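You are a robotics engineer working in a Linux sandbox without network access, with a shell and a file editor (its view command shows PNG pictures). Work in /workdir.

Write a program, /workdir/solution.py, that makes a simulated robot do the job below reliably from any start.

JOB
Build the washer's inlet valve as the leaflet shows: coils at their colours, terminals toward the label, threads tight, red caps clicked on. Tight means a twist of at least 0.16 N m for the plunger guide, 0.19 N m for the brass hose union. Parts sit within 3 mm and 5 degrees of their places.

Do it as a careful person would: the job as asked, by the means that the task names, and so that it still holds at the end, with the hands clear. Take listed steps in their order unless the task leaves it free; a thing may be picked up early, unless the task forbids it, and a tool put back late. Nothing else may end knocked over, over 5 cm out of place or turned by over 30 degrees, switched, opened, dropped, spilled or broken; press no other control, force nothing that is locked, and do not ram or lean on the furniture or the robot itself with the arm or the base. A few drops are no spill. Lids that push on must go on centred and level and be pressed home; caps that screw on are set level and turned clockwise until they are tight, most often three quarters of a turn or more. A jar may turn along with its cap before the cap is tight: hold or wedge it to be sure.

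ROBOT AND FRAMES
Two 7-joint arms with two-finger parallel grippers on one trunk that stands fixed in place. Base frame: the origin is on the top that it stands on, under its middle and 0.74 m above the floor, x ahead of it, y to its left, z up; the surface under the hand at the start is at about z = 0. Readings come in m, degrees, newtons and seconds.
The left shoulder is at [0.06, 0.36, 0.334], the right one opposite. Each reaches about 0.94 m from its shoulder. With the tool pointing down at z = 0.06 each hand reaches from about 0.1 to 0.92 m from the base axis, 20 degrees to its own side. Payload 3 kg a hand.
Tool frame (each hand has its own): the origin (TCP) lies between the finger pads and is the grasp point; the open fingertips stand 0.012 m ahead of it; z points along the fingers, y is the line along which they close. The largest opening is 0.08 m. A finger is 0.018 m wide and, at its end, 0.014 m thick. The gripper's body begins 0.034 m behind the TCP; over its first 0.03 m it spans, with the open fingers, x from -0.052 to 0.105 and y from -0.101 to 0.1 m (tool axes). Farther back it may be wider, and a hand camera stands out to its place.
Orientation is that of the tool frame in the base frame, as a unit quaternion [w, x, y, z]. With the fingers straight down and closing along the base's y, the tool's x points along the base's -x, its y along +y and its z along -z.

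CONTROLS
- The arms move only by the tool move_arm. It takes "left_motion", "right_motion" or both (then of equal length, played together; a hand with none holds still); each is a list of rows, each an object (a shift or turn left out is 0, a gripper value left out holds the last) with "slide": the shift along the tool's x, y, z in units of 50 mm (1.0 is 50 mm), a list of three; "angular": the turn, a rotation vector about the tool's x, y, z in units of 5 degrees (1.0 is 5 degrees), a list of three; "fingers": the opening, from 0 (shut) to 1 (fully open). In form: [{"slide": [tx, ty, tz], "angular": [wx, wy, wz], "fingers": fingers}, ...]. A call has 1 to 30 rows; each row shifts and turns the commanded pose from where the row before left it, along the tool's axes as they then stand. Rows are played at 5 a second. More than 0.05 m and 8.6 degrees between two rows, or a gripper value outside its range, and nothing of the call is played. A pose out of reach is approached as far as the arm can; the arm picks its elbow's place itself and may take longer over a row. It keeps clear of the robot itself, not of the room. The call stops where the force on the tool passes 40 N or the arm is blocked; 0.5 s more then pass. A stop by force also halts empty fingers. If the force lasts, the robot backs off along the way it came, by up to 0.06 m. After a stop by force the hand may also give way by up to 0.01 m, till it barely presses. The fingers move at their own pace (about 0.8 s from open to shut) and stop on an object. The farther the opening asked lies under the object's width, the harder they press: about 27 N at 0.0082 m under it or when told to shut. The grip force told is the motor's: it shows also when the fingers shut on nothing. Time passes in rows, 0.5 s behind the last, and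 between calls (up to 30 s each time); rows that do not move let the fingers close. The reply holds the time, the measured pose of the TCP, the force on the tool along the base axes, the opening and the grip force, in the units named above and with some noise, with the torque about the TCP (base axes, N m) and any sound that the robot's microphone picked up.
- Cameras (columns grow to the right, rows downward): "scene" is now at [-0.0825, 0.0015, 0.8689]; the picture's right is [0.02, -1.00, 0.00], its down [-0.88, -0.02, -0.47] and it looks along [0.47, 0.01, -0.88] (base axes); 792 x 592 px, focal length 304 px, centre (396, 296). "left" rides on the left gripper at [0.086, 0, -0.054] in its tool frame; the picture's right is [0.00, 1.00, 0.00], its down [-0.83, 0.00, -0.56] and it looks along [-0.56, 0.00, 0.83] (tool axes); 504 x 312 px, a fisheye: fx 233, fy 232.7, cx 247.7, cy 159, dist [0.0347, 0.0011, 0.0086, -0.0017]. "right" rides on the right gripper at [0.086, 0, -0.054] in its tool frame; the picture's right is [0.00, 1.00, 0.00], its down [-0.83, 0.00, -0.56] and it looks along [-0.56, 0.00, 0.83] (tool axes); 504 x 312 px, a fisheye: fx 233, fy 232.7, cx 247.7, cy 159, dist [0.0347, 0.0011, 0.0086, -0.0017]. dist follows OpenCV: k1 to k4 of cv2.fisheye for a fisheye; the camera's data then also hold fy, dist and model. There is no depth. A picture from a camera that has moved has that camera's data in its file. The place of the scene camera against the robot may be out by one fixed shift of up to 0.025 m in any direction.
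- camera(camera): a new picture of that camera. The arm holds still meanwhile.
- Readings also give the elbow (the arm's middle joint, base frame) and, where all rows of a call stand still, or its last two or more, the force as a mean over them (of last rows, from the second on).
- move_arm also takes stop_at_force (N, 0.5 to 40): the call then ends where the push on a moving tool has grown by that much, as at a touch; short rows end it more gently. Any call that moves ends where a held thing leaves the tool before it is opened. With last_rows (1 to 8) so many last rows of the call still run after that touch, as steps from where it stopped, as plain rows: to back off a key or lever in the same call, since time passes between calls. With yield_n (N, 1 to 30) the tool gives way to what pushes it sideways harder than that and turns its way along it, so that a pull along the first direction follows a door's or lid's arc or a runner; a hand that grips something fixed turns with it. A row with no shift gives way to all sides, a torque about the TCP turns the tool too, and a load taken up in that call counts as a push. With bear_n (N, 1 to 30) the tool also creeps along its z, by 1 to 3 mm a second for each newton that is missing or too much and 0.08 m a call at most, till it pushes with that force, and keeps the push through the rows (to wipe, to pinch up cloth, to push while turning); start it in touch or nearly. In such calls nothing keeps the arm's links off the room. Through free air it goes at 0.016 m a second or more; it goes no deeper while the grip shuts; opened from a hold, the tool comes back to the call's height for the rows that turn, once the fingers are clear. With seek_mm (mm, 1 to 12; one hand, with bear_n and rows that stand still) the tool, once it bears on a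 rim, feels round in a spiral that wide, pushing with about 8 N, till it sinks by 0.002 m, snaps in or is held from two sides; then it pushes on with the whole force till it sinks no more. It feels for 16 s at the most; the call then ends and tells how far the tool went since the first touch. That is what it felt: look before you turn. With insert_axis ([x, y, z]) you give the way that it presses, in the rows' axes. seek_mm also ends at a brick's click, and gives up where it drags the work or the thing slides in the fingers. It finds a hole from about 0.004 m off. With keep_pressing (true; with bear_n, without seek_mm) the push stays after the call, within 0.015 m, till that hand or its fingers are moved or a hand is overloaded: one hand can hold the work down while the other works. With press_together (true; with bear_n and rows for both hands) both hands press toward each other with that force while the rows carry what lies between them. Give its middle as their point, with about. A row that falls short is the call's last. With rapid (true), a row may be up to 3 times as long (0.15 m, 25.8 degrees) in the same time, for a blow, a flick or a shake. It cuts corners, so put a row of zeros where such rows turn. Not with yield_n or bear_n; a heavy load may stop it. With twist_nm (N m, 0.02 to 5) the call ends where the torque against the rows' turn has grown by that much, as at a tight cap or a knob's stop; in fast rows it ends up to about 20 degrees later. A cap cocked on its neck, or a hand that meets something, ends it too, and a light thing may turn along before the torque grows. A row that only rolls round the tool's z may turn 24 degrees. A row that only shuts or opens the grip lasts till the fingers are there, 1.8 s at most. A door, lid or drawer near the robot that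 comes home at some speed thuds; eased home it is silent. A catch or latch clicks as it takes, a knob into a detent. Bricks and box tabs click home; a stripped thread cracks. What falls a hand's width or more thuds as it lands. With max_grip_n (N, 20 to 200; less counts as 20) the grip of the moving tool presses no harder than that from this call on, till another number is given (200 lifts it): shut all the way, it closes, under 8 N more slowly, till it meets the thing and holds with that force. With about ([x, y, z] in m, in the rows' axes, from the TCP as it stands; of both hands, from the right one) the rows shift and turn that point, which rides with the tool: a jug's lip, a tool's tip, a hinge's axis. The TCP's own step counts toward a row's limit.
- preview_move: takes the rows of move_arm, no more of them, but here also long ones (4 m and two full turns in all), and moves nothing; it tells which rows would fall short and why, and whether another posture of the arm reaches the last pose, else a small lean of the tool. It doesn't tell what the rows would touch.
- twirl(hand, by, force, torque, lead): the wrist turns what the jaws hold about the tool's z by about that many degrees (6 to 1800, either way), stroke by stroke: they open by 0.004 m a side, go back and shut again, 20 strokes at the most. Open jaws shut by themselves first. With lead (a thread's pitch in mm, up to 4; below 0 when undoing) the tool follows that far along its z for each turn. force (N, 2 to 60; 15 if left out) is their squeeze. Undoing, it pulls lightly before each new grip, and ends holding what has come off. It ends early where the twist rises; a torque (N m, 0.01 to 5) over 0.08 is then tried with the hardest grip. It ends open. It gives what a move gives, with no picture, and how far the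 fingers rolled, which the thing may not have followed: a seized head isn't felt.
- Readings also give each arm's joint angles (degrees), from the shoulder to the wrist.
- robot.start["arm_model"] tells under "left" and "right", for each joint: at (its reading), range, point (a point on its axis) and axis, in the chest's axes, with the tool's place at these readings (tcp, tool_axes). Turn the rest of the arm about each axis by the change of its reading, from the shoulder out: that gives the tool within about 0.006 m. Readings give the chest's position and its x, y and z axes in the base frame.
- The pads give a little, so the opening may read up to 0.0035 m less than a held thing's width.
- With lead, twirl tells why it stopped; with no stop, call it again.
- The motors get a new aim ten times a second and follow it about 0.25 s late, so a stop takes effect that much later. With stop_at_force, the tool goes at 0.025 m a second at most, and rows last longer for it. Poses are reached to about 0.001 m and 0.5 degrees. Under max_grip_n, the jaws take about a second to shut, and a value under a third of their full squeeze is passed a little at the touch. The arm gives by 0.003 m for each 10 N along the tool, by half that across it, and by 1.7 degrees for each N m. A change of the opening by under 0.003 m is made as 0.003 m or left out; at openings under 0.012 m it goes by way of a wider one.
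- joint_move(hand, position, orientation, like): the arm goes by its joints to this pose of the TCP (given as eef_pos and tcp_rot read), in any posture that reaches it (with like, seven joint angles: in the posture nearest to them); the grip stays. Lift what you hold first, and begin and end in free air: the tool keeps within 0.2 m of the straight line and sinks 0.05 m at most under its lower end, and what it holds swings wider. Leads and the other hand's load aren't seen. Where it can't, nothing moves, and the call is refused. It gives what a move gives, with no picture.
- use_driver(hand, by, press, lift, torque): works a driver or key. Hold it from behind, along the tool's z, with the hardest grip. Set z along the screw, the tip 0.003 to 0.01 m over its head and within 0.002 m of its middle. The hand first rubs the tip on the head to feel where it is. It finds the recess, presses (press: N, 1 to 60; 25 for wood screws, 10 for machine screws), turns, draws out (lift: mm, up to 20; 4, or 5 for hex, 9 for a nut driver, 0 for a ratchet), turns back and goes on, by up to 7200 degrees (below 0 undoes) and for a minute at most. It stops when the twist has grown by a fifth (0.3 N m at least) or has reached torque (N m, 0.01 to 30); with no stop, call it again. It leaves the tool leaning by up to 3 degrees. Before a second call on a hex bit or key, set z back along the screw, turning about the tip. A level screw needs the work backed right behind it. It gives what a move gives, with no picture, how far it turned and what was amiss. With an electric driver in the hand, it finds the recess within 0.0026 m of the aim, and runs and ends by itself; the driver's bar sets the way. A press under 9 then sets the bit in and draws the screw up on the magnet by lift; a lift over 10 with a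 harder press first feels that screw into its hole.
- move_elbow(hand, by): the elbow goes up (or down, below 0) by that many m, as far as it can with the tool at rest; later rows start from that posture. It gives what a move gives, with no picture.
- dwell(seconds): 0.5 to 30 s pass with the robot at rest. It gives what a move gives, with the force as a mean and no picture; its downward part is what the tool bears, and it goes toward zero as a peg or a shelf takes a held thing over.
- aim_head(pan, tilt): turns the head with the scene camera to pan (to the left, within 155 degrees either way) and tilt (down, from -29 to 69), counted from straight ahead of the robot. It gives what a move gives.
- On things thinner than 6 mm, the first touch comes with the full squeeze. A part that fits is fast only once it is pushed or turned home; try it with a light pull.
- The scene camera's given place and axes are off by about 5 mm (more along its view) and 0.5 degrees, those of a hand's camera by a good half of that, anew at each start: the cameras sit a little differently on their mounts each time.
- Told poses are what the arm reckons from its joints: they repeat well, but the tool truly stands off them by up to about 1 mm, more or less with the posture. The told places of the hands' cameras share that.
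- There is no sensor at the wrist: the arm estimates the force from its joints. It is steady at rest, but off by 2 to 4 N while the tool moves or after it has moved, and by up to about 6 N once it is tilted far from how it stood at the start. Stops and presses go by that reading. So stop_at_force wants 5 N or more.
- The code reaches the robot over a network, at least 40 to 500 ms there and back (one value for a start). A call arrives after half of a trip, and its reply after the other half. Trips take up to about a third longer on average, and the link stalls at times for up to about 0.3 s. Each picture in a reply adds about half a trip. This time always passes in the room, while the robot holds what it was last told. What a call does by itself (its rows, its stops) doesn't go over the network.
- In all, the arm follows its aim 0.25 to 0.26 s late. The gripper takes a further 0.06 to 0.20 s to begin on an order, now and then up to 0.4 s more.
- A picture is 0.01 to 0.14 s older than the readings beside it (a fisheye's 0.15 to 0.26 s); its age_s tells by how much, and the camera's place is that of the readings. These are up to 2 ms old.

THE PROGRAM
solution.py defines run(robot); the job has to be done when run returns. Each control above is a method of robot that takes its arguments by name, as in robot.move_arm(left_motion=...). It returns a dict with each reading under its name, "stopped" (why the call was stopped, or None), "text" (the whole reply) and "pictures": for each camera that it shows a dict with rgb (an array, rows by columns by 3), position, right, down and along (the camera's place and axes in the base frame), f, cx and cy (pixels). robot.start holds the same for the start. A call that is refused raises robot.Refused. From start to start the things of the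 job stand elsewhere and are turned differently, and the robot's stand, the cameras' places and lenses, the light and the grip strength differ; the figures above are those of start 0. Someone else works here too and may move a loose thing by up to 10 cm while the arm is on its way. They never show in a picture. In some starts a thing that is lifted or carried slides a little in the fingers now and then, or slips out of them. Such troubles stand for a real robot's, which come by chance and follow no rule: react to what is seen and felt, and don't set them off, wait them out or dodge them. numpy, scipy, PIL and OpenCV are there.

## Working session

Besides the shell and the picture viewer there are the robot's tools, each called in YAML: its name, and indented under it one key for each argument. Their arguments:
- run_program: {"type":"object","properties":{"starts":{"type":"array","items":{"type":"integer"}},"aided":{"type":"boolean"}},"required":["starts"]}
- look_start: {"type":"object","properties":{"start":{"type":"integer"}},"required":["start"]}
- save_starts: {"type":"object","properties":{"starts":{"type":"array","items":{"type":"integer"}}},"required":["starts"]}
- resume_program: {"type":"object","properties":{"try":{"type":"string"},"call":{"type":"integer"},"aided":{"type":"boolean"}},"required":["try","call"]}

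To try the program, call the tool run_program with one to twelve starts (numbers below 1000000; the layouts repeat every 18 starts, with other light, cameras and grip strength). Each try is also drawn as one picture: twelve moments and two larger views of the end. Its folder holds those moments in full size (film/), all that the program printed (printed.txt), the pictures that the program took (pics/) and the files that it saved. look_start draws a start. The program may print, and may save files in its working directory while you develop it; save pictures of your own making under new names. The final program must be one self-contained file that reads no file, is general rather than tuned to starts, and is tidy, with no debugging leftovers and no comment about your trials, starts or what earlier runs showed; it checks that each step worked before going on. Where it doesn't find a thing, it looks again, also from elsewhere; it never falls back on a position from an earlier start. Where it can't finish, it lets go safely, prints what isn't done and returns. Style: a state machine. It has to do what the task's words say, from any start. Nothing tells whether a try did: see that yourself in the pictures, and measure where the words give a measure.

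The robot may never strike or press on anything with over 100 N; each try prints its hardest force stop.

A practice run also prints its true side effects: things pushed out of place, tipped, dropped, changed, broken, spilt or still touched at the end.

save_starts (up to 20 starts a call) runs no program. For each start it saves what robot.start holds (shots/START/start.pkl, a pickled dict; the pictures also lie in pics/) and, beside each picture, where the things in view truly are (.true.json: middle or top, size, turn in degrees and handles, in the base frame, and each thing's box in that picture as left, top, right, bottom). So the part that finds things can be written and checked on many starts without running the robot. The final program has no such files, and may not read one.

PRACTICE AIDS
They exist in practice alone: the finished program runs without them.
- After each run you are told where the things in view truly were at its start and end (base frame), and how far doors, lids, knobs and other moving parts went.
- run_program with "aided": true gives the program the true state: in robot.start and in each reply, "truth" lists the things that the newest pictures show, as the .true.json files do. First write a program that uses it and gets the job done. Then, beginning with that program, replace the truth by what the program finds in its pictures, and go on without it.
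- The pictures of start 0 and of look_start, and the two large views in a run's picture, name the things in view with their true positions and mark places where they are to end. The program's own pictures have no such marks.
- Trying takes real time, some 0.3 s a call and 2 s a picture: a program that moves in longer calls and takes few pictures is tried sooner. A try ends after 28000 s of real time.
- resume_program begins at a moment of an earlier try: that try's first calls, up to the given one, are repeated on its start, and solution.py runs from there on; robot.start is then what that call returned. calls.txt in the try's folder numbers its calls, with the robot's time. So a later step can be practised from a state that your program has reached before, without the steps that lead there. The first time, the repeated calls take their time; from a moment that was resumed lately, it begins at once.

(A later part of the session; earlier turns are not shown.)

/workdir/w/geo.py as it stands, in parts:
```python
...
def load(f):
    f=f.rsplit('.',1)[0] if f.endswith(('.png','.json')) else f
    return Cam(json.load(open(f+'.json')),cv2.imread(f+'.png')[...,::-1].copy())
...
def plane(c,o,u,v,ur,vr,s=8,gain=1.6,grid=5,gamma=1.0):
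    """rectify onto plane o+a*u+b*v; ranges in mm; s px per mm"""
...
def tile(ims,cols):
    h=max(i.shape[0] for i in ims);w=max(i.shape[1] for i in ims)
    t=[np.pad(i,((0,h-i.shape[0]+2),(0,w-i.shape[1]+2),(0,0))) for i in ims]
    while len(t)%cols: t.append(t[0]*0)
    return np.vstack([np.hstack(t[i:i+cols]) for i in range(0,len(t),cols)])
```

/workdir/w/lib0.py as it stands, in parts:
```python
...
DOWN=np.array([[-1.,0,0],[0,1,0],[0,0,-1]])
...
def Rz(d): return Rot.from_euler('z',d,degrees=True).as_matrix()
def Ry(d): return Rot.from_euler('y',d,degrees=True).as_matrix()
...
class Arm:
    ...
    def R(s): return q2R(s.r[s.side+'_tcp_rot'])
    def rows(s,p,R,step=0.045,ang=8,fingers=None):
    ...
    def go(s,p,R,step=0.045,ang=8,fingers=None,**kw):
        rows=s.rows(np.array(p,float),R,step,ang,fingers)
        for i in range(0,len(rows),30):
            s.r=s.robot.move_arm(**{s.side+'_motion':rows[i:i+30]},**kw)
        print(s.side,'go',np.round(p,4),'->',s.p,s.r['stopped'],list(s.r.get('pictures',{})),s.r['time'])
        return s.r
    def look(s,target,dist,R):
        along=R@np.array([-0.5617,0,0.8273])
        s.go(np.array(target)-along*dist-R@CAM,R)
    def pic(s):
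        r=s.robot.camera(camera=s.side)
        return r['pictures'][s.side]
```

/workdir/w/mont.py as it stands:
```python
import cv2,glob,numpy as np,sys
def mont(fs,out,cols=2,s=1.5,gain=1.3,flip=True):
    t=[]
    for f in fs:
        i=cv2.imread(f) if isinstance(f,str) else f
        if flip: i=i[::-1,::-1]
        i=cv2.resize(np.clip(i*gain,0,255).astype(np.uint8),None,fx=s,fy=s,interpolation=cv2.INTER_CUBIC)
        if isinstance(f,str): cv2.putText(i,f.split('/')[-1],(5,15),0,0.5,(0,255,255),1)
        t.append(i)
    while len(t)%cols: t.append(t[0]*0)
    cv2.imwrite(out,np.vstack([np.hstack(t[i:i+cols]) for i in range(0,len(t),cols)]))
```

View /workdir/w/a.png

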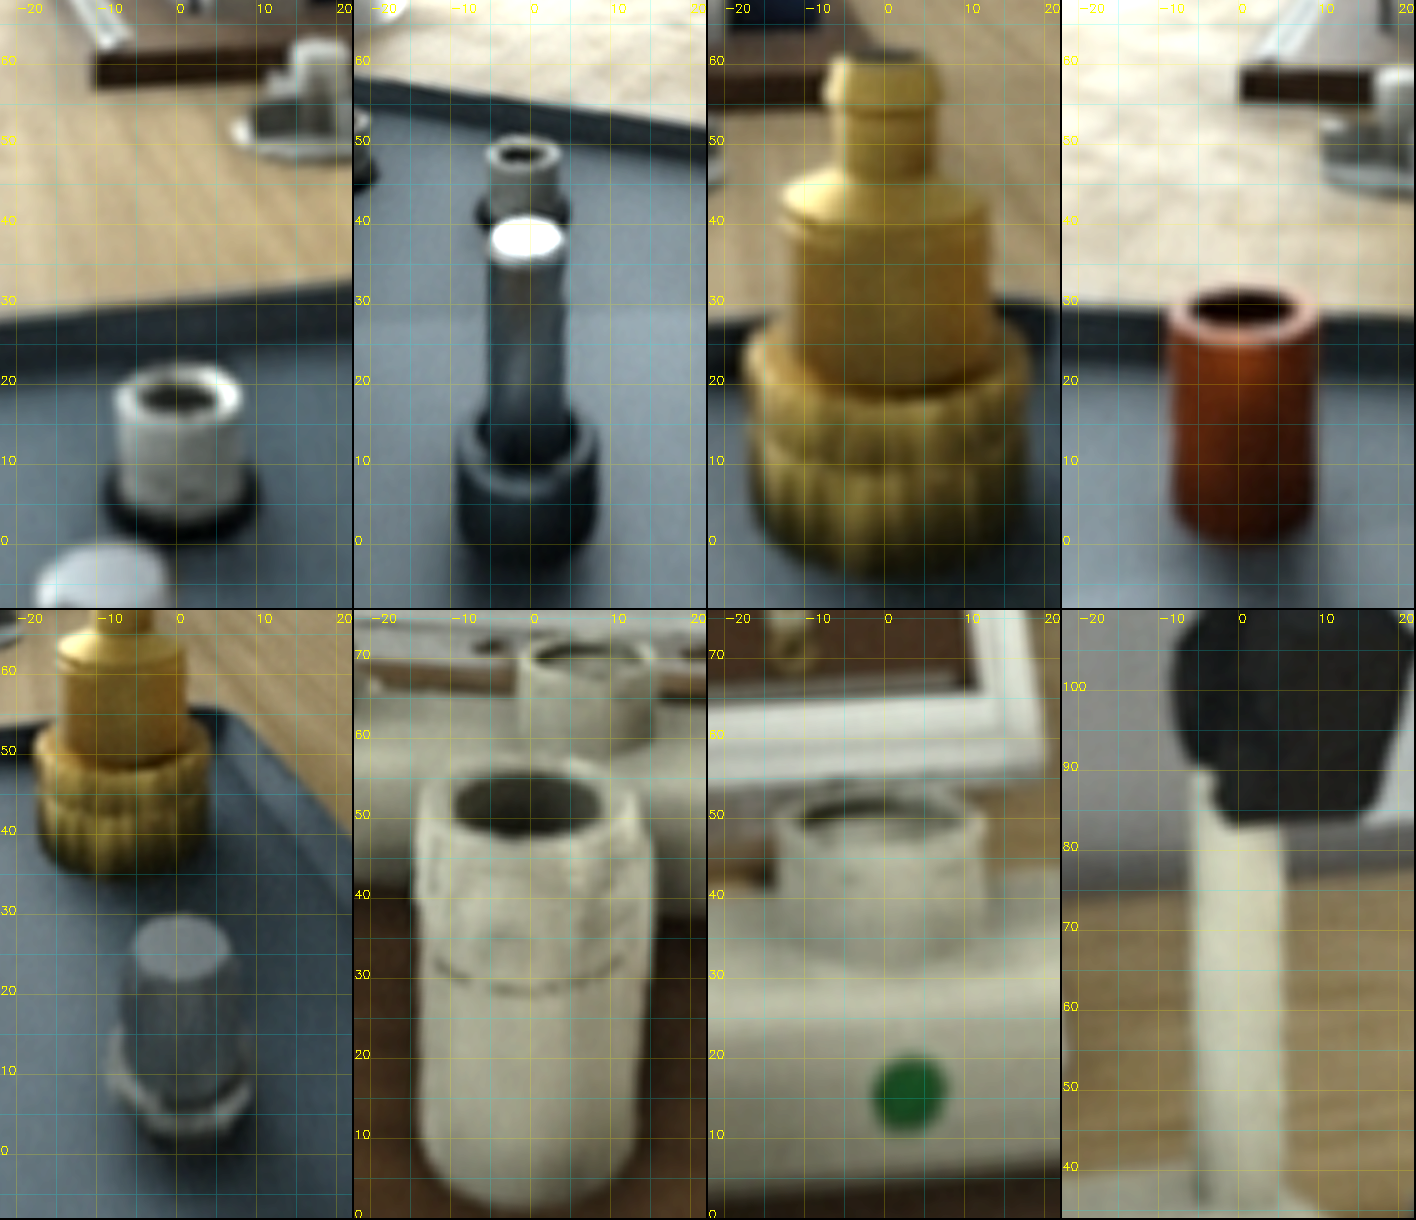

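View /workdir/w/b.png

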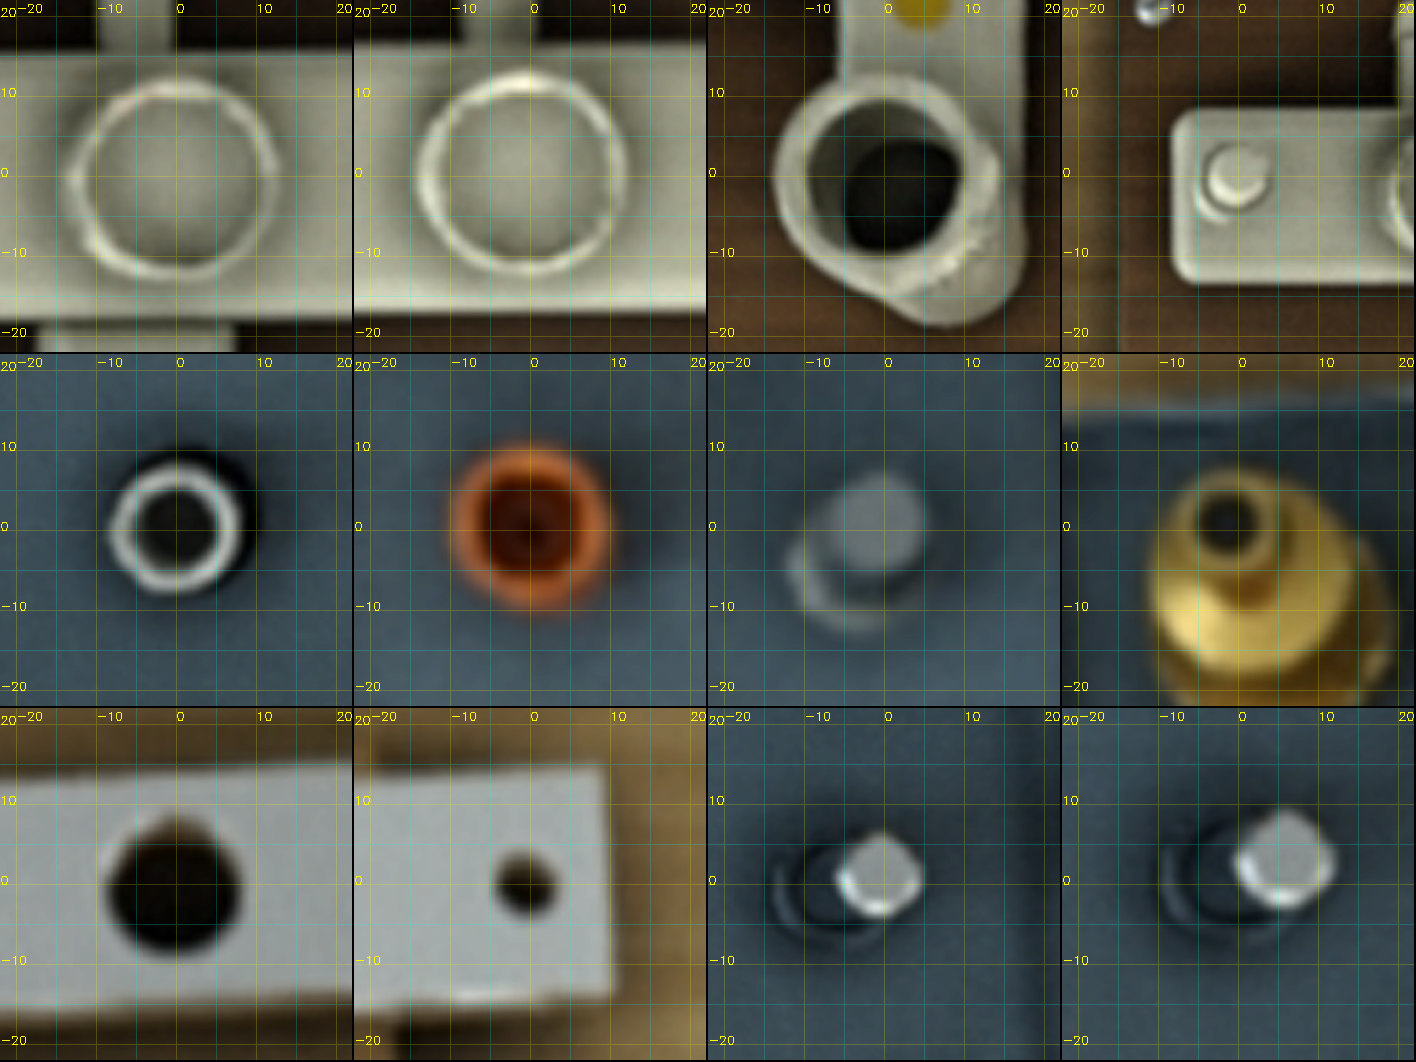

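```bash
cd /workdir; cat w/lib0.py > solution.py; cat >> solution.py <<'E'
def run(robot):
    L=Arm(robot,'left');Rr=Arm(robot,'right')
    L.go([0.40,0.12,0.25],DOWN)
    # look at the left hand from the right side
    H=Rz(90)@Ry(-56)@DOWN
    Rr.go([0.42,-0.25,0.3],Rz(90)@Ry(-30)@DOWN)
    Rr.look([0.39,0.12,0.29],0.30,H);Rr.pic()
    Rr.look([0.39,0.12,0.27],0.23,H);Rr.pic()
    L.go([0.40,0.12,0.25],DOWN,fingers=0.2);L.go([0.40,0.12,0.25],DOWN);Rr.pic();L.pic()
    L.go([0.40,0.12,0.25],Rz(-90)@DOWN);Rr.pic()
    L.go([0.40,0.12,0.25],Rz(90)@DOWN);Rr.pic()
    Rr.look([0.40,0.12,0.26],0.16,H);Rr.pic()
    L.go([0.40,0.12,0.25],Rz(90)@DOWN,fingers=0.0);L.go([0.40,0.12,0.25],Rz(90)@DOWN);Rr.pic();L.pic()
    print(L.r['text'])
    Rr.go([0.42,-0.25,0.3],Rz(90)@Ry(-30)@DOWN)
    Rr.go([0.42,-0.3,0.3],DOWN)
    L.go([0.40,0.12,0.25],DOWN)
    # repeatability
    z=dict(slide=[0,0,0],angular=[0,0,0])
    for i in range(4):
        r=robot.move_arm(left_motion=[z]);print('still',r['left_eef_pos'],r['left_tcp_rot'],r['left_wrist_force'],r['time'])
    for i in range(3):
        r=robot.dwell(seconds=0.5);print('dwell',r['left_eef_pos'],r['left_tcp_rot'],r['left_wrist_force'],r['time'])
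    for i in range(6):
        r=robot.move_arm(left_motion=[dict(slide=[0,0.004,0])]);print('0.2mm y',r['left_eef_pos'],r['left_tcp_rot'],r['left_wrist_force'],r['time'])
    for i in range(4):
        r=robot.move_arm(left_motion=[dict(slide=[0.01,0,0])]);print('0.5mm -x',r['left_eef_pos'],r['left_tcp_rot'],r['left_wrist_force'],r['time'])
    for i in range(6):
        r=robot.move_arm(left_motion=[dict(slide=[0,0.8*(-1)**i,0])]*2);print('80mm',r['left_eef_pos'],r['left_tcp_rot'],r['left_wrist_force'],r['time'])
    for i in range(3):
        r=robot.dwell(seconds=0.5);print('dwell',r['left_eef_pos'],r['left_tcp_rot'],r['left_wrist_force'],r['time'])
    L.r=r;Rr.r=r
    def prev(A,p,R):
        rv=Rot.from_matrix(A.R.T@R).as_rotvec()
        q=robot.preview_move(**{A.side+'_motion':[dict(slide=(A.R.T@(np.array(p)-A.p)/0.05).tolist(),angular=(np.degrees(rv)/5).tolist())]})
        print('PREV',A.side,p,q['text'],list(q))
    prev(L,[0.155,0.25,0.02],DOWN)
    prev(L,[0.155,0.25,0.02],Rz(-50)@Ry(30)@DOWN)
    prev(L,[0.3,0.25,0.02],DOWN)
    prev(Rr,[0.155,0.25,0.02],DOWN)
    prev(Rr,[0.155,0.25,0.02],Rz(90)@DOWN)
    prev(L,[0.17,-0.25,0.02],Rz(-90)@DOWN)
E
```

```text
(no output)
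```

run_program:
  starts: [9]

```text
start 9: the program ran to its end; ended at 72 s after 55 calls; force stops 0; side effects: none; picture: runs/005_start9/film.png
truly, at the start (base frame, m): rubber diaphragm middle [0.155, 0.25, 0.011], turned 94.0 degrees; blue coil middle [0.276, -0.274, 0.017], turned -75.0 degrees; rubber diaphragm middle [0.201, 0.253, 0.011], turned 94.0 degrees; yellow coil middle [0.351, -0.262, 0.017], turned -89.0 degrees; rubber diaphragm middle [0.247, 0.256, 0.011], turned 94.0 degrees; green coil middle [0.201, -0.283, 0.017], turned -79.0 degrees; clamp bar middle [0.461, 0.037, 0.017], turned -87.0 degrees; flow limiter middle [0.299, 0.26, 0.017], turned 94.0 degrees; mesh strainer middle [0.349, 0.197, 0.015], turned 94.0 degrees; plunger guide middle [0.189, -0.218, 0.033], turned 97.0 degrees; plunger guide middle [0.254, -0.21, 0.033], turned 97.0 degrees; plunger guide middle [0.32, -0.202, 0.033], turned 97.0 degrees; push cap middle [0.387, -0.193, 0.012], turned 97.0 degrees; push cap middle [0.403, -0.252, 0.012], turned 97.0 degrees; brass hose union middle [0.351, 0.263, 0.032], turned 94.0 degrees; inlet valve leaflet middle [0.619, 0.085, 0.133], turned -88.0 degrees
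truly, at the end (base frame, m): rubber diaphragm middle [0.155, 0.25, 0.011], turned 94.0 degrees; steel plunger middle [0.179, 0.185, 0.021], turned 94.0 degrees; blue coil middle [0.276, -0.274, 0.017], turned -75.0 degrees; rubber diaphragm middle [0.201, 0.253, 0.011], turned 94.0 degrees; steel plunger middle [0.229, 0.189, 0.021], turned 94.0 degrees; yellow coil middle [0.351, -0.262, 0.017], turned -89.0 degrees; rubber diaphragm middle [0.247, 0.256, 0.011], turned 94.0 degrees; steel plunger middle [0.279, 0.192, 0.021], turned 94.0 degrees; green coil middle [0.201, -0.283, 0.017], turned -79.0 degrees; clamp bar middle [0.461, 0.037, 0.017], turned -87.0 degrees; flow limiter middle [0.299, 0.26, 0.017], turned 94.0 degrees; mesh strainer middle [0.349, 0.197, 0.015], turned 94.0 degrees; plunger guide middle [0.189, -0.218, 0.033], turned 97.0 degrees; plunger guide middle [0.254, -0.21, 0.033], turned 97.0 degrees; plunger guide middle [0.32, -0.202, 0.033], turned 97.0 degrees; push cap middle [0.387, -0.193, 0.012], turned 97.0 degrees
0.865, 0.005] [-0.2, -0.7, -0.7] 61.3
80mm [0.3947, 0.1122, 0.2526] [0.004, -0.503, 0.864, 0.009] [-1.9, -0.4, -0.1] 62.5
80mm [0.3243, 0.1513, 0.2534] [0.009, -0.503, 0.864, 0.005] [0.1, -0.9, 0.1] 63.8
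80mm [0.3945, 0.1124, 0.2531] [0.004, -0.503, 0.864, 0.009] [-0.9, -0.1, 0.5] 65.1
dwell [0.3941, 0.1115, 0.253] [0.007, -0.503, 0.864, 0.007] [-0.7, -0.4, 1.0] 66.5
dwell [0.3941, 0.1115, 0.253] [0.007, -0.503, 0.864, 0.007] [-0.7, -0.4, 1.0] 67.8
dwell [0.3941, 0.1115, 0.253] [0.007, -0.503, 0.864, 0.007] [-0.7, -0.4, 0.9] 69.2
PREV left [0.155, 0.25, 0.02] left hand would fall short: row 1 (row 1: joint 2, 7 at its end (1 is at the shoulder); short by 0.356 m and 60.0 degrees; no clear posture reaches the last pose from here; it does with the tool turned by [21.0, 21.0, 0.0] degrees about the base axes) ['stopped', 'text', 'left hand would fall short', 'pictures']
PREV left [0.155, 0.25, 0.02] left hand would fall short: row 1 (row 1: joint 2, 7 at its end (1 is at the shoulder); short by 0.358 m and 112.0 degrees; no clear posture reaches the last pose from here; it does with the tool turned by [2.0, 14.0, 5.0] degrees about the base axes) ['stopped', 'text', 'left hand would fall short', 'pictures']
PREV left [0.3, 0.25, 0.02] left hand would fall short: row 1 (row 1: joint 2, 7 at its end (1 is at the shoulder); short by 0.284 m and 60.0 degrees; another posture of the arm reaches the last pose) ['stopped', 'text', 'left hand would fall short', 'pictures']
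PREV right [0.155, 0.25, 0.02] right hand would fall short: row 1 (row 1: the arm would meet the other arm; short by 0.046 m and 0.0 degrees; no clear posture reaches the last pose from here; it does with the tool turned by [21.0, 21.0, 0.0] degrees about the base axes) ['stopped', 'text', 'right hand would fall short', 'pictures']
PREV right [0.155, 0.25, 0.02] right hand would fall short: row 1 (row 1: the arm would meet the other arm; short by 0.046 m and 6.0 degrees; no clear posture reaches the last pose from here; it does with the tool turned by [11.0, 11.0, 0.0] degrees about the base axes) ['stopped', 'text', 'right hand would fall short', 'pictures']
PREV left [0.17, -0.25, 0.02] left hand would fall short: row 1 (row 1: joint 2, 7 at its end (1 is at the shoulder); short by 0.479 m and 149.0 degrees; no clear posture reaches the last pose from here; it does with the tool turned by [-15.0, 0.0, 0.0] degrees about the base axes) ['stopped', 'text', 'left hand would fall short', 'pictures']
```

```bash
cd /workdir; grep -v PREV runs/005_start9/printed.txt | cut -c1-200; python3 - <<'E'
import sys;sys.path.insert(0,'w')
from mont import *
fs=[f for f in sorted(glob.glob('runs/005_start9/pics/0*.png'))[3:] if 'scene' not in f]
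print(len(fs))
mont(fs[:9],'w/a.png',cols=3,s=1.0)
E
```

```text
left go [0.4  0.12 0.25] -> [0.3994 0.1201 0.2494] None [] 2.1
right go [ 0.42 -0.25  0.3 ] -> [ 0.4198 -0.25    0.3007] None [] 5.4
right go [ 0.39   -0.0871  0.3302] -> [ 0.3907 -0.0876  0.3286] None [] 7.2
right go [ 0.39   -0.0171  0.3104] -> [ 0.391  -0.0177  0.3107] None [] 9.8
left go [0.4  0.12 0.25] -> [0.4009 0.1197 0.2508] None [] 11.9
left go [0.4  0.12 0.25] -> [0.3997 0.1197 0.2498] None [] 13.0
left go [0.4  0.12 0.25] -> [0.3995 0.1196 0.2501] None [] 17.4
left go [0.4  0.12 0.25] -> [0.3993 0.1197 0.2493] None [] 23.5
right go [0.4    0.0529 0.3006] -> [0.4011 0.0475 0.3025] None [] 25.4
left go [0.4  0.12 0.25] -> [0.4018 0.1251 0.2481] None [] 27.6
left go [0.4  0.12 0.25] -> [0.4005 0.1223 0.2486] None [] 28.6
time: 28.6
left_eef_pos: [0.4005, 0.1223, 0.2486]
left_tcp_rot: [0.004, 0.713, -0.701, 0.002]
left_wrist_force: [5.5, 23.4, -6.1]
left_torque: [-0.84, 0.29, 0.4]
left_gripper_width: 0.0
left_grasp_force: 33.3
left_joint angles: [98.4, -34.4, -63.4, 147.5, -37.1, 55.7, -206.3]
left_elbow: [0.1551, 0.4959, 0.6161]
right_eef_pos: [0.4009, 0.045, 0.3031]
right_tcp_rot: [0.337, -0.622, 0.624, 0.331]
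right_wrist_force: [-5.9, -25.1, 5.7]
right_torque: [0.15, -0.16, 0.03]
right_gripper_width: 0.0801
right_grasp_force: 0.0
right_joint angles: [73.1, -10.0, -27.6, 142.4, 88.1, 32.0, -120.0]
right_elbow: [0.1019, -0.355, 0.6579]
left joints allow a turn about the tool's z of: [20.0, -350.0]
chest position: [-0.0001, -0.0003, 0.334]
chest axes: [[1.0, 0.0, 0.0], [0.0, 1.0, 0.0], [0.0, 0.0, 1.0]]
head pan, tilt: [-10.4, 62.6]
right go [ 0.42 -0.25  0.3 ] -> [ 0.4183 -0.2436  0.2991] None [] 32.8
right go [ 0.42 -0.3   0.3 ] -> [ 0.42   -0.3005  0.3004] None [] 36.1
left go [0.4  0.12 0.25] -> [0.3967 0.1131 0.2528] None [] 38.1
still [0.3967, 0.1133, 0.253] [0.005, -0.502, 0.865, 0.007] [-1.5, 0.6, -0.3] 39.2
still [0.3966, 0.1133, 0.2529] [0.005, -0.502, 0.865, 0.007] [-1.5, 0.5, -0.3] 40.2
still [0.3966, 0.1133, 0.253] [0.005, -0.502, 0.865, 0.007] [-1.5, 0.6, -0.3] 41.3
still [0.3967, 0.1133, 0.253] [0.005, -0.502, 0.865, 0.007] [-1.5, 0.6, -0.3] 42.4
dwell [0.3967, 0.1133, 0.253] [0.005, -0.502, 0.865, 0.007] [-1.5, 0.5, -0.2] 43.8
dwell [0.3967, 0.1133, 0.253] [0.005, -0.502, 0.865, 0.007] [-1.5, 0.6, -0.3] 45.2
dwell [0.3966, 0.1133, 0.253] [0.005, -0.502, 0.865, 0.007] [-1.5, 0.6, -0.2] 46.6
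0.2mm y [0.3966, 0.1133, 0.253] [0.005, -0.502, 0.865, 0.007] [-1.5, 0.6, -0.3] 47.6
0.2mm y [0.3967, 0.1133, 0.253] [0.005, -0.502, 0.865, 0.007] [-1.5, 0.6, -0.2] 48.7
0.2mm y [0.3966, 0.1133, 0.253] [0.005, -0.502, 0.865, 0.007] [-1.5, 0.6, -0.2] 49.8
0.2mm y [0.3966, 0.1133, 0.253] [0.005, -0.502, 0.865, 0.007] [-1.5, 0.5, -0.2] 50.9
0.2mm y [0.3957, 0.1132, 0.2527] [0.005, -0.502, 0.865, 0.007] [-1.3, 0.7, -0.7] 52.0
0.2mm y [0.3957, 0.1132, 0.2527] [0.005, -0.502, 0.865, 0.007] [-1.2, 0.7, -0.7] 53.0
0.5mm -x [0.3957, 0.1132, 0.2527] [0.005, -0.502, 0.865, 0.007] [-1.3, 0.7, -0.7] 54.1
0.5mm -x [0.3957, 0.1132, 0.2527] [0.005, -0.502, 0.865, 0.007] [-1.3, 0.6, -0.8] 55.2
0.5mm -x [0.3953, 0.1123, 0.2527] [0.005, -0.502, 0.865, 0.007] [-1.6, 0.9, 0.2] 56.3
0.5mm -x [0.3941, 0.1115, 0.2524] [0.005, -0.502, 0.865, 0.007] [-1.1, 0.7, -0.2] 57.4
80mm [0.3243, 0.1514, 0.2533] [0.009, -0.503, 0.864, 0.005] [-1.5, -0.8, -0.4] 58.7
80mm [0.3952, 0.1121, 0.2534] [0.004, -0.503, 0.864, 0.009] [-1.7, 0.2, 0.0] 60.0
80mm [0.3257, 0.1512, 0.2534] [0.009, -0.502, 0.865, 0.005] [-0.2, -0.7, -0.7] 61.3
80mm [0.3947, 0.1122, 0.2526] [0.004, -0.503, 0.864, 0.009] [-1.9, -0.4, -0.1] 62.5
80mm [0.3243, 0.1513, 0.2534] [0.009, -0.503, 0.864, 0.005] [0.1, -0.9, 0.1] 63.8
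80mm [0.3945, 0.1124, 0.2531] [0.004, -0.503, 0.864, 0.009] [-0.9, -0.1, 0.5] 65.1
dwell [0.3941, 0.1115, 0.253] [0.007, -0.503, 0.864, 0.007] [-0.7, -0.4, 1.0] 66.5
dwell [0.3941, 0.1115, 0.253] [0.007, -0.503, 0.864, 0.007] [-0.7, -0.4, 1.0] 67.8
dwell [0.3941, 0.1115, 0.253] [0.007, -0.503, 0.864, 0.007] [-0.7, -0.4, 0.9] 69.2
9
```

View /workdir/w/a.png

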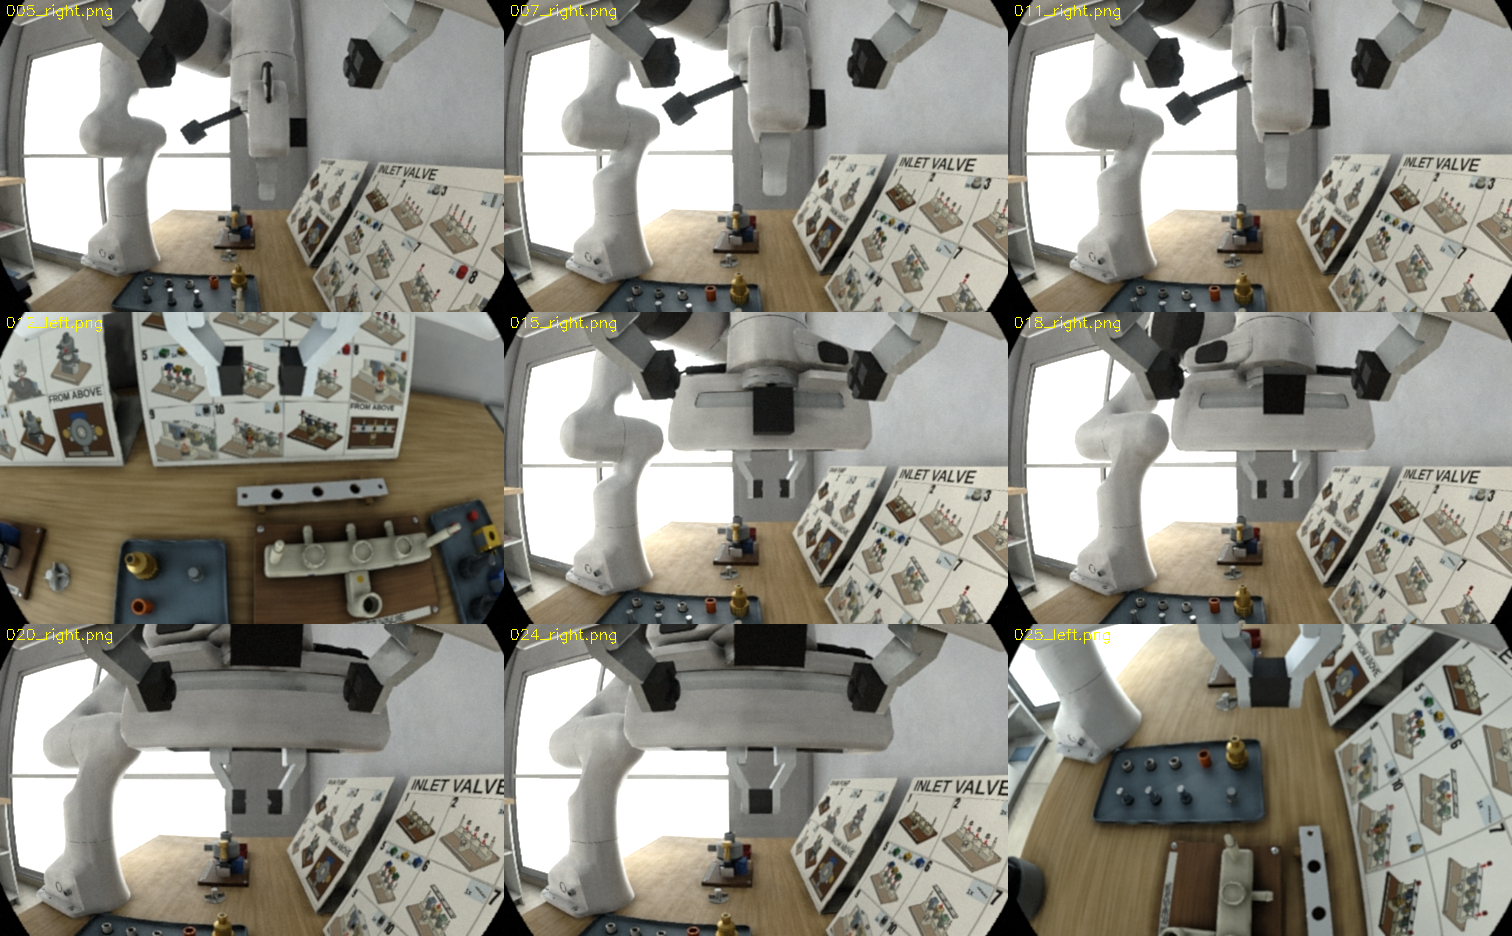

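```bash
cd /workdir; python3 - <<'E'
import sys;sys.path.insert(0,'w')
from geo import *
C={n:load(f'runs/005_start9/pics/{n:03d}_right') for n in (5,7,11,15,18,20,24)}
a=plane(C[11],[0.3997,0.1197,0.2498],[1,0,0],[0,0,1],(-120,80),(-25,130),s=4,gain=1,grid=10)
b=plane(C[15],[0.3995,0.1196,0.2501],[1,0,0],[0,0,1],(-120,120),(-25,130),s=4,gain=1,grid=10)
c=plane(C[20],[0.3993,0.1197+.003,0.2493],[1,0,0],[0,0,1],(-50,50),(-20,50),s=8,gain=1.3)
d=plane(C[11],[0.3997,0.1197-0.02,0.2498],[1,0,0],[0,0,1],(-50,50),(-20,50),s=8,gain=1.3)
cv2.imwrite('w/a.png',tile([a,b,d,c],2))
E
```

```text
(no output)
```

View /workdir/w/a.png

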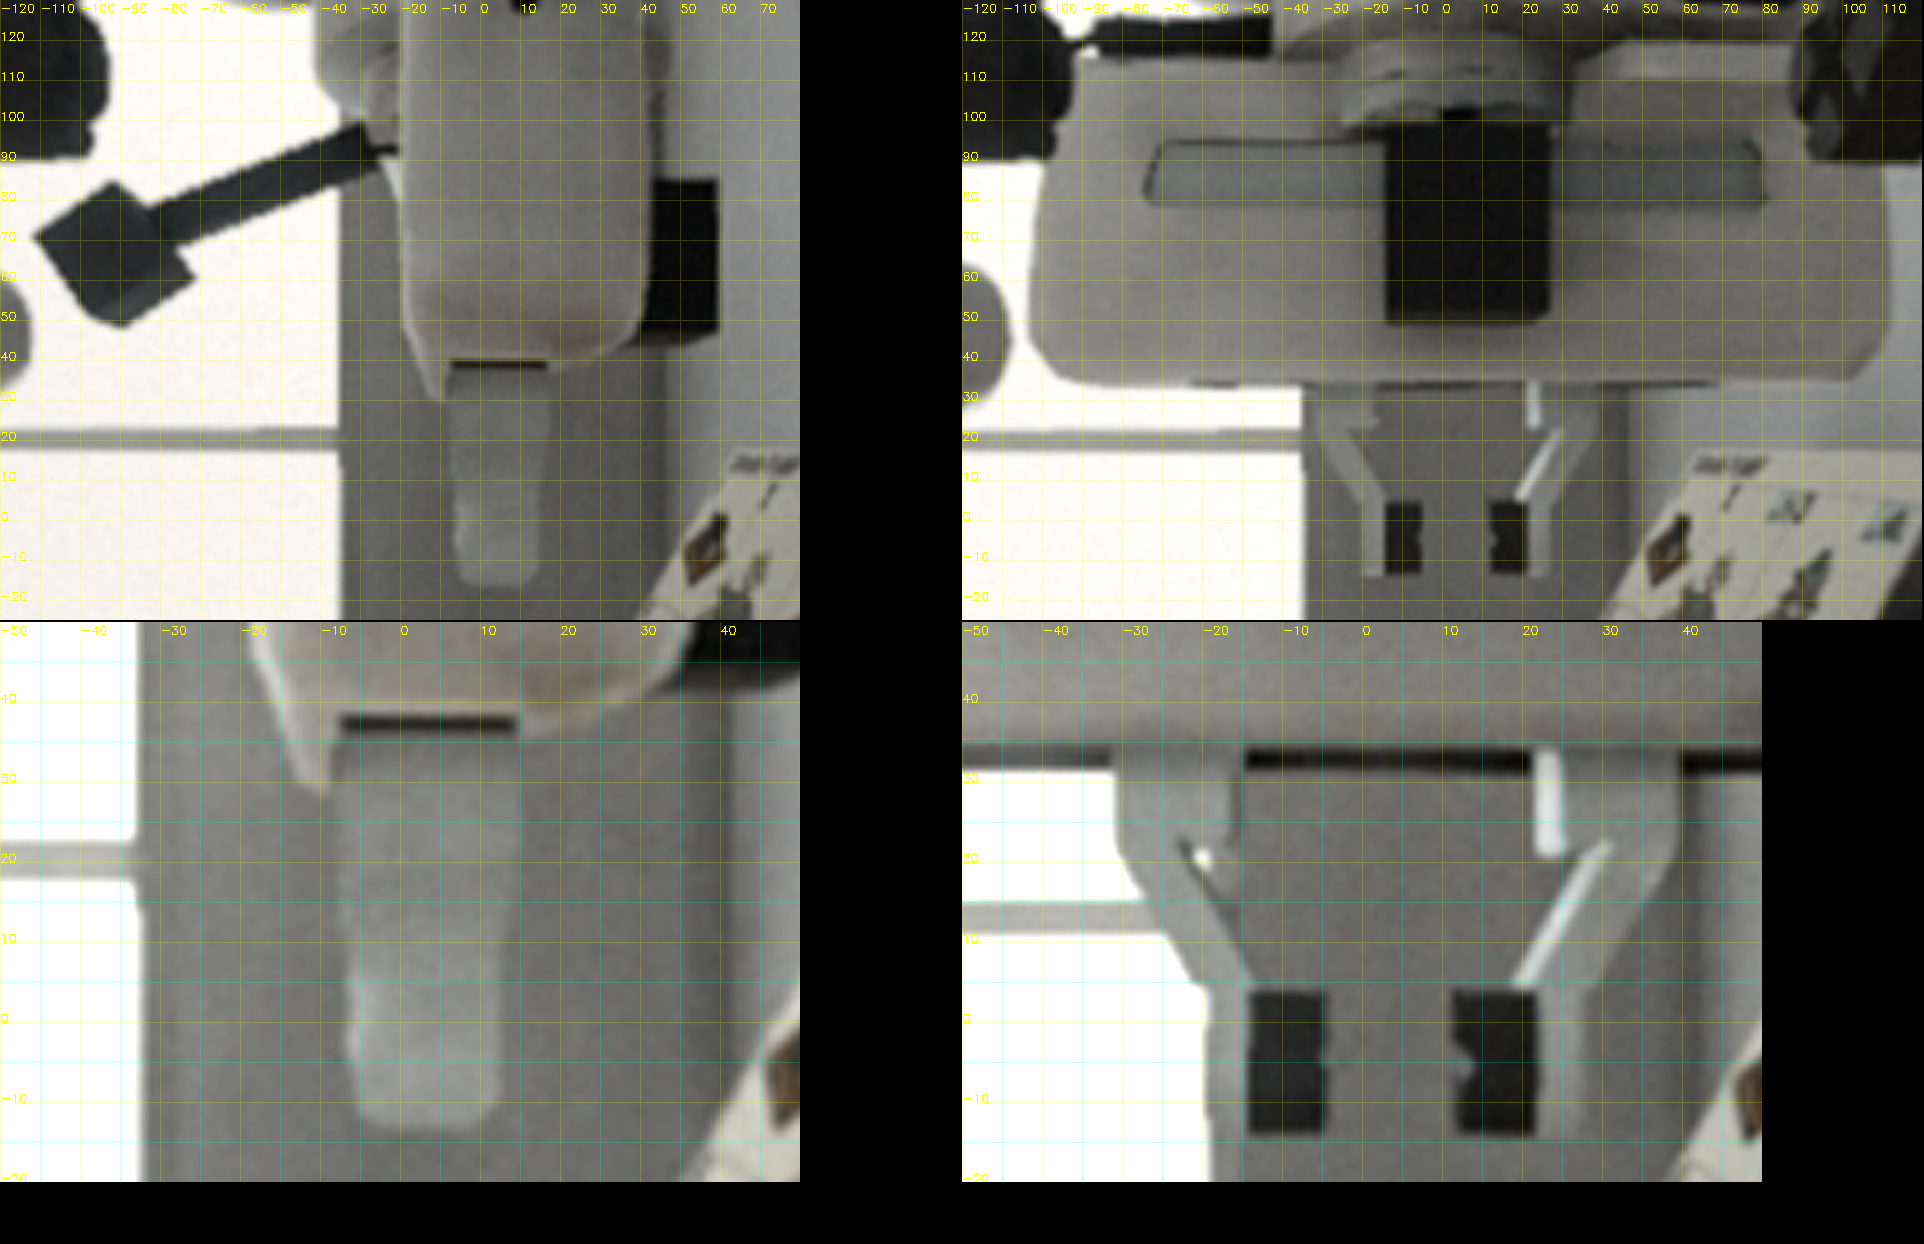

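```bash
cd /workdir; cat w/lib0.py > solution.py; cat >> solution.py <<'E'
def run(robot):
    L=Arm(robot,'left');Rr=Arm(robot,'right')
    def prev(A,poses,tag):
        p,R=A.p,A.R;rows=[]
        for p1,R1 in poses:
            rv=Rot.from_matrix(R.T@R1).as_rotvec()
            rows.append(dict(slide=(R.T@(np.array(p1)-p)/0.05).tolist(),angular=(np.degrees(rv)/5).tolist()))
            p,R=np.array(p1),R1
        q=robot.preview_move(**{A.side+'_motion':rows})
        print('PREV',A.side,tag,q['text'][:230].replace('hand would fall short',''))
    B=np.array([0.06,0.36,0])
    Rr.go([0.4,-0.5,0.3],DOWN)
    L.go([0.36,0.12,0.2],DOWN)
    print(L.r['left_joint angles'])
    # row k has radius 0.32-0.01k
    for az in (-50,):
      u=Rz(az)@[1,0,0]
      for z in (0.025,0.08):
        for dy in (0,40,-40):
          for t in (0,15,30,40,50):
            R=Rz(az+dy)@Ry(t)@DOWN
            prev(L,[(B+u*(0.32-0.01*k)+[0,0,z],R) for k in range(1,21)],(az,z,dy,t))
    L.go([0.4,0.45,0.3],DOWN);L.go([0.2,0.75,0.3],Rz(70)@DOWN)
    print(L.r['left_joint angles'])
    Rr.go([0.36,-0.3,0.25],DOWN);Rr.go([0.33,0.0,0.2],Rz(60)@DOWN)
    print(Rr.r['right_joint angles'])
    for az in (-50,):
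      u=Rz(az)@[1,0,0]
      for z in (0.025,):
        for dy in (180,150,120,90):
          for t in (0,-10,-20):
            R=Rz(az+dy)@Ry(t)@DOWN
            prev(Rr,[(B+u*(0.32-0.01*k)+[0,0,z],R) for k in range(1,21)],(az,z,dy,t))
        for dy in (0,30,60):
          for t in (0,15,30):
            R=Rz(az+dy)@Ry(t)@DOWN
            prev(Rr,[(B+u*(0.32-0.01*k)+[0,0,z],R) for k in range(1,21)],(az,z,dy,t))
E
```

```text
(no output)
```

run_program:
  starts: [9]

```text
start 9: the program ran to its end; ended at 34 s after 57 calls; force stops 0; side effects: none; picture: runs/006_start9/film.png
truly, at the start (base frame, m): rubber diaphragm middle [0.155, 0.25, 0.011], turned 94.0 degrees; blue coil middle [0.276, -0.274, 0.017], turned -75.0 degrees; rubber diaphragm middle [0.201, 0.253, 0.011], turned 94.0 degrees; yellow coil middle [0.351, -0.262, 0.017], turned -89.0 degrees; rubber diaphragm middle [0.247, 0.256, 0.011], turned 94.0 degrees; green coil middle [0.201, -0.283, 0.017], turned -79.0 degrees; clamp bar middle [0.461, 0.037, 0.017], turned -87.0 degrees; flow limiter middle [0.299, 0.26, 0.017], turned 94.0 degrees; mesh strainer middle [0.349, 0.197, 0.015], turned 94.0 degrees; plunger guide middle [0.189, -0.218, 0.033], turned 97.0 degrees; plunger guide middle [0.254, -0.21, 0.033], turned 97.0 degrees; plunger guide middle [0.32, -0.202, 0.033], turned 97.0 degrees; push cap middle [0.387, -0.193, 0.012], turned 97.0 degrees; push cap middle [0.403, -0.252, 0.012], turned 97.0 degrees; brass hose union middle [0.351, 0.263, 0.032], turned 94.0 degrees; inlet valve leaflet middle [0.619, 0.085, 0.133], turned -88.0 degrees
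truly, at the end (base frame, m): rubber diaphragm middle [0.155, 0.25, 0.011], turned 94.0 degrees; steel plunger middle [0.179, 0.185, 0.021], turned 94.0 degrees; blue coil middle [0.276, -0.274, 0.017], turned -75.0 degrees; rubber diaphragm middle [0.201, 0.253, 0.011], turned 94.0 degrees; steel plunger middle [0.229, 0.189, 0.021], turned 94.0 degrees; yellow coil middle [0.351, -0.262, 0.017], turned -89.0 degrees; rubber diaphragm middle [0.247, 0.256, 0.011], turned 94.0 degrees; steel plunger middle [0.279, 0.192, 0.021], turned 94.0 degrees; green coil middle [0.201, -0.283, 0.017], turned -79.0 degrees; clamp bar middle [0.461, 0.037, 0.017], turned -87.0 degrees; flow limiter middle [0.299, 0.26, 0.017], turned 94.0 degrees; mesh strainer middle [0.349, 0.197, 0.015], turned 94.0 degrees; plunger guide middle [0.189, -0.218, 0.033], turned 97.0 degrees; plunger guide middle [0.254, -0.21, 0.033], turned 97.0 degrees; plunger guide middle [0.32, -0.202, 0.033], turned 97.0 degrees; push cap middle [0.387, -0.193, 0.012], turned 97.0 degrees
osture reaches the last pose from here)
PREV right (-50, 0.025, 90, 0) right : row 12, 13, 14, 15, 16, 17, 18, 19, 20 (row 12: the arm would meet the robot's body; short by 0.009 m and 0.0 degrees; no clear posture reaches the last pose from here)
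PREV right (-50, 0.025, 90, -10) right : row 12, 13, 14, 15, 16, 17, 18, 19, 20 (row 12: the arm would meet the robot's body; short by 0.007 m and 0.0 degrees; no clear posture reaches the last pose from here)
PREV right (-50, 0.025, 90, -20) right : row 12, 13, 14, 15, 16, 17, 18, 19, 20 (row 12: the arm would meet the robot's body; short by 0.005 m and 0.0 degrees; no clear posture reaches the last pose from here)
PREV right (-50, 0.025, 0, 0) right : row 11, 12, 13, 14, 15, 16, 17, 18, 19, 20 (row 11: the arm would meet the robot's body; short by 0.004 m and 0.0 degrees; no clear posture reaches the last pose from here)
PREV right (-50, 0.025, 0, 15) right : row 14, 15, 16, 17, 18, 19, 20 (row 14: the arm would meet the robot's body; short by 0.013 m and 0.0 degrees; no clear posture reaches the last pose from here)
PREV right (-50, 0.025, 0, 30) right : row 16, 17, 18, 19, 20 (row 16: the arm would meet the robot's body; short by 0.005 m and 0.0 degrees; no clear posture reaches the last pose from here; it does with the tool turned by [23.0, 19.0, 0.0
PREV right (-50, 0.025, 30, 0) right : row 13, 14, 15, 16, 17, 18, 19, 20 (row 13: the arm would meet the robot's body; short by 0.006 m and 0.0 degrees; no clear posture reaches the last pose from here)
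PREV right (-50, 0.025, 30, 15) right : row 15, 16, 17, 18, 19, 20 (row 15: the arm would meet the robot's body; short by 0.011 m and 0.0 degrees; no clear posture reaches the last pose from here)
PREV right (-50, 0.025, 30, 30) right : row 17, 18, 19, 20 (row 17: the arm would meet the robot's body; short by 0.011 m and 0.0 degrees; no clear posture reaches the last pose from here)
PREV right (-50, 0.025, 60, 0) right : row 14, 15, 16, 17, 18, 19, 20 (row 14: the arm would meet the robot's body; short by 0.011 m and 0.0 degrees; no clear posture reaches the last pose from here)
PREV right (-50, 0.025, 60, 15) right : row 15, 16, 17, 18, 19, 20 (row 15: the arm would meet the robot's body; short by 0.008 m and 0.0 degrees; no clear posture reaches the last pose from here)
PREV right (-50, 0.025, 60, 30) right : row 16, 17, 18, 19, 20 (row 16: the arm would meet the robot's body; short by 0.006 m and 0.0 degrees; no clear posture reaches the last pose from here)
```

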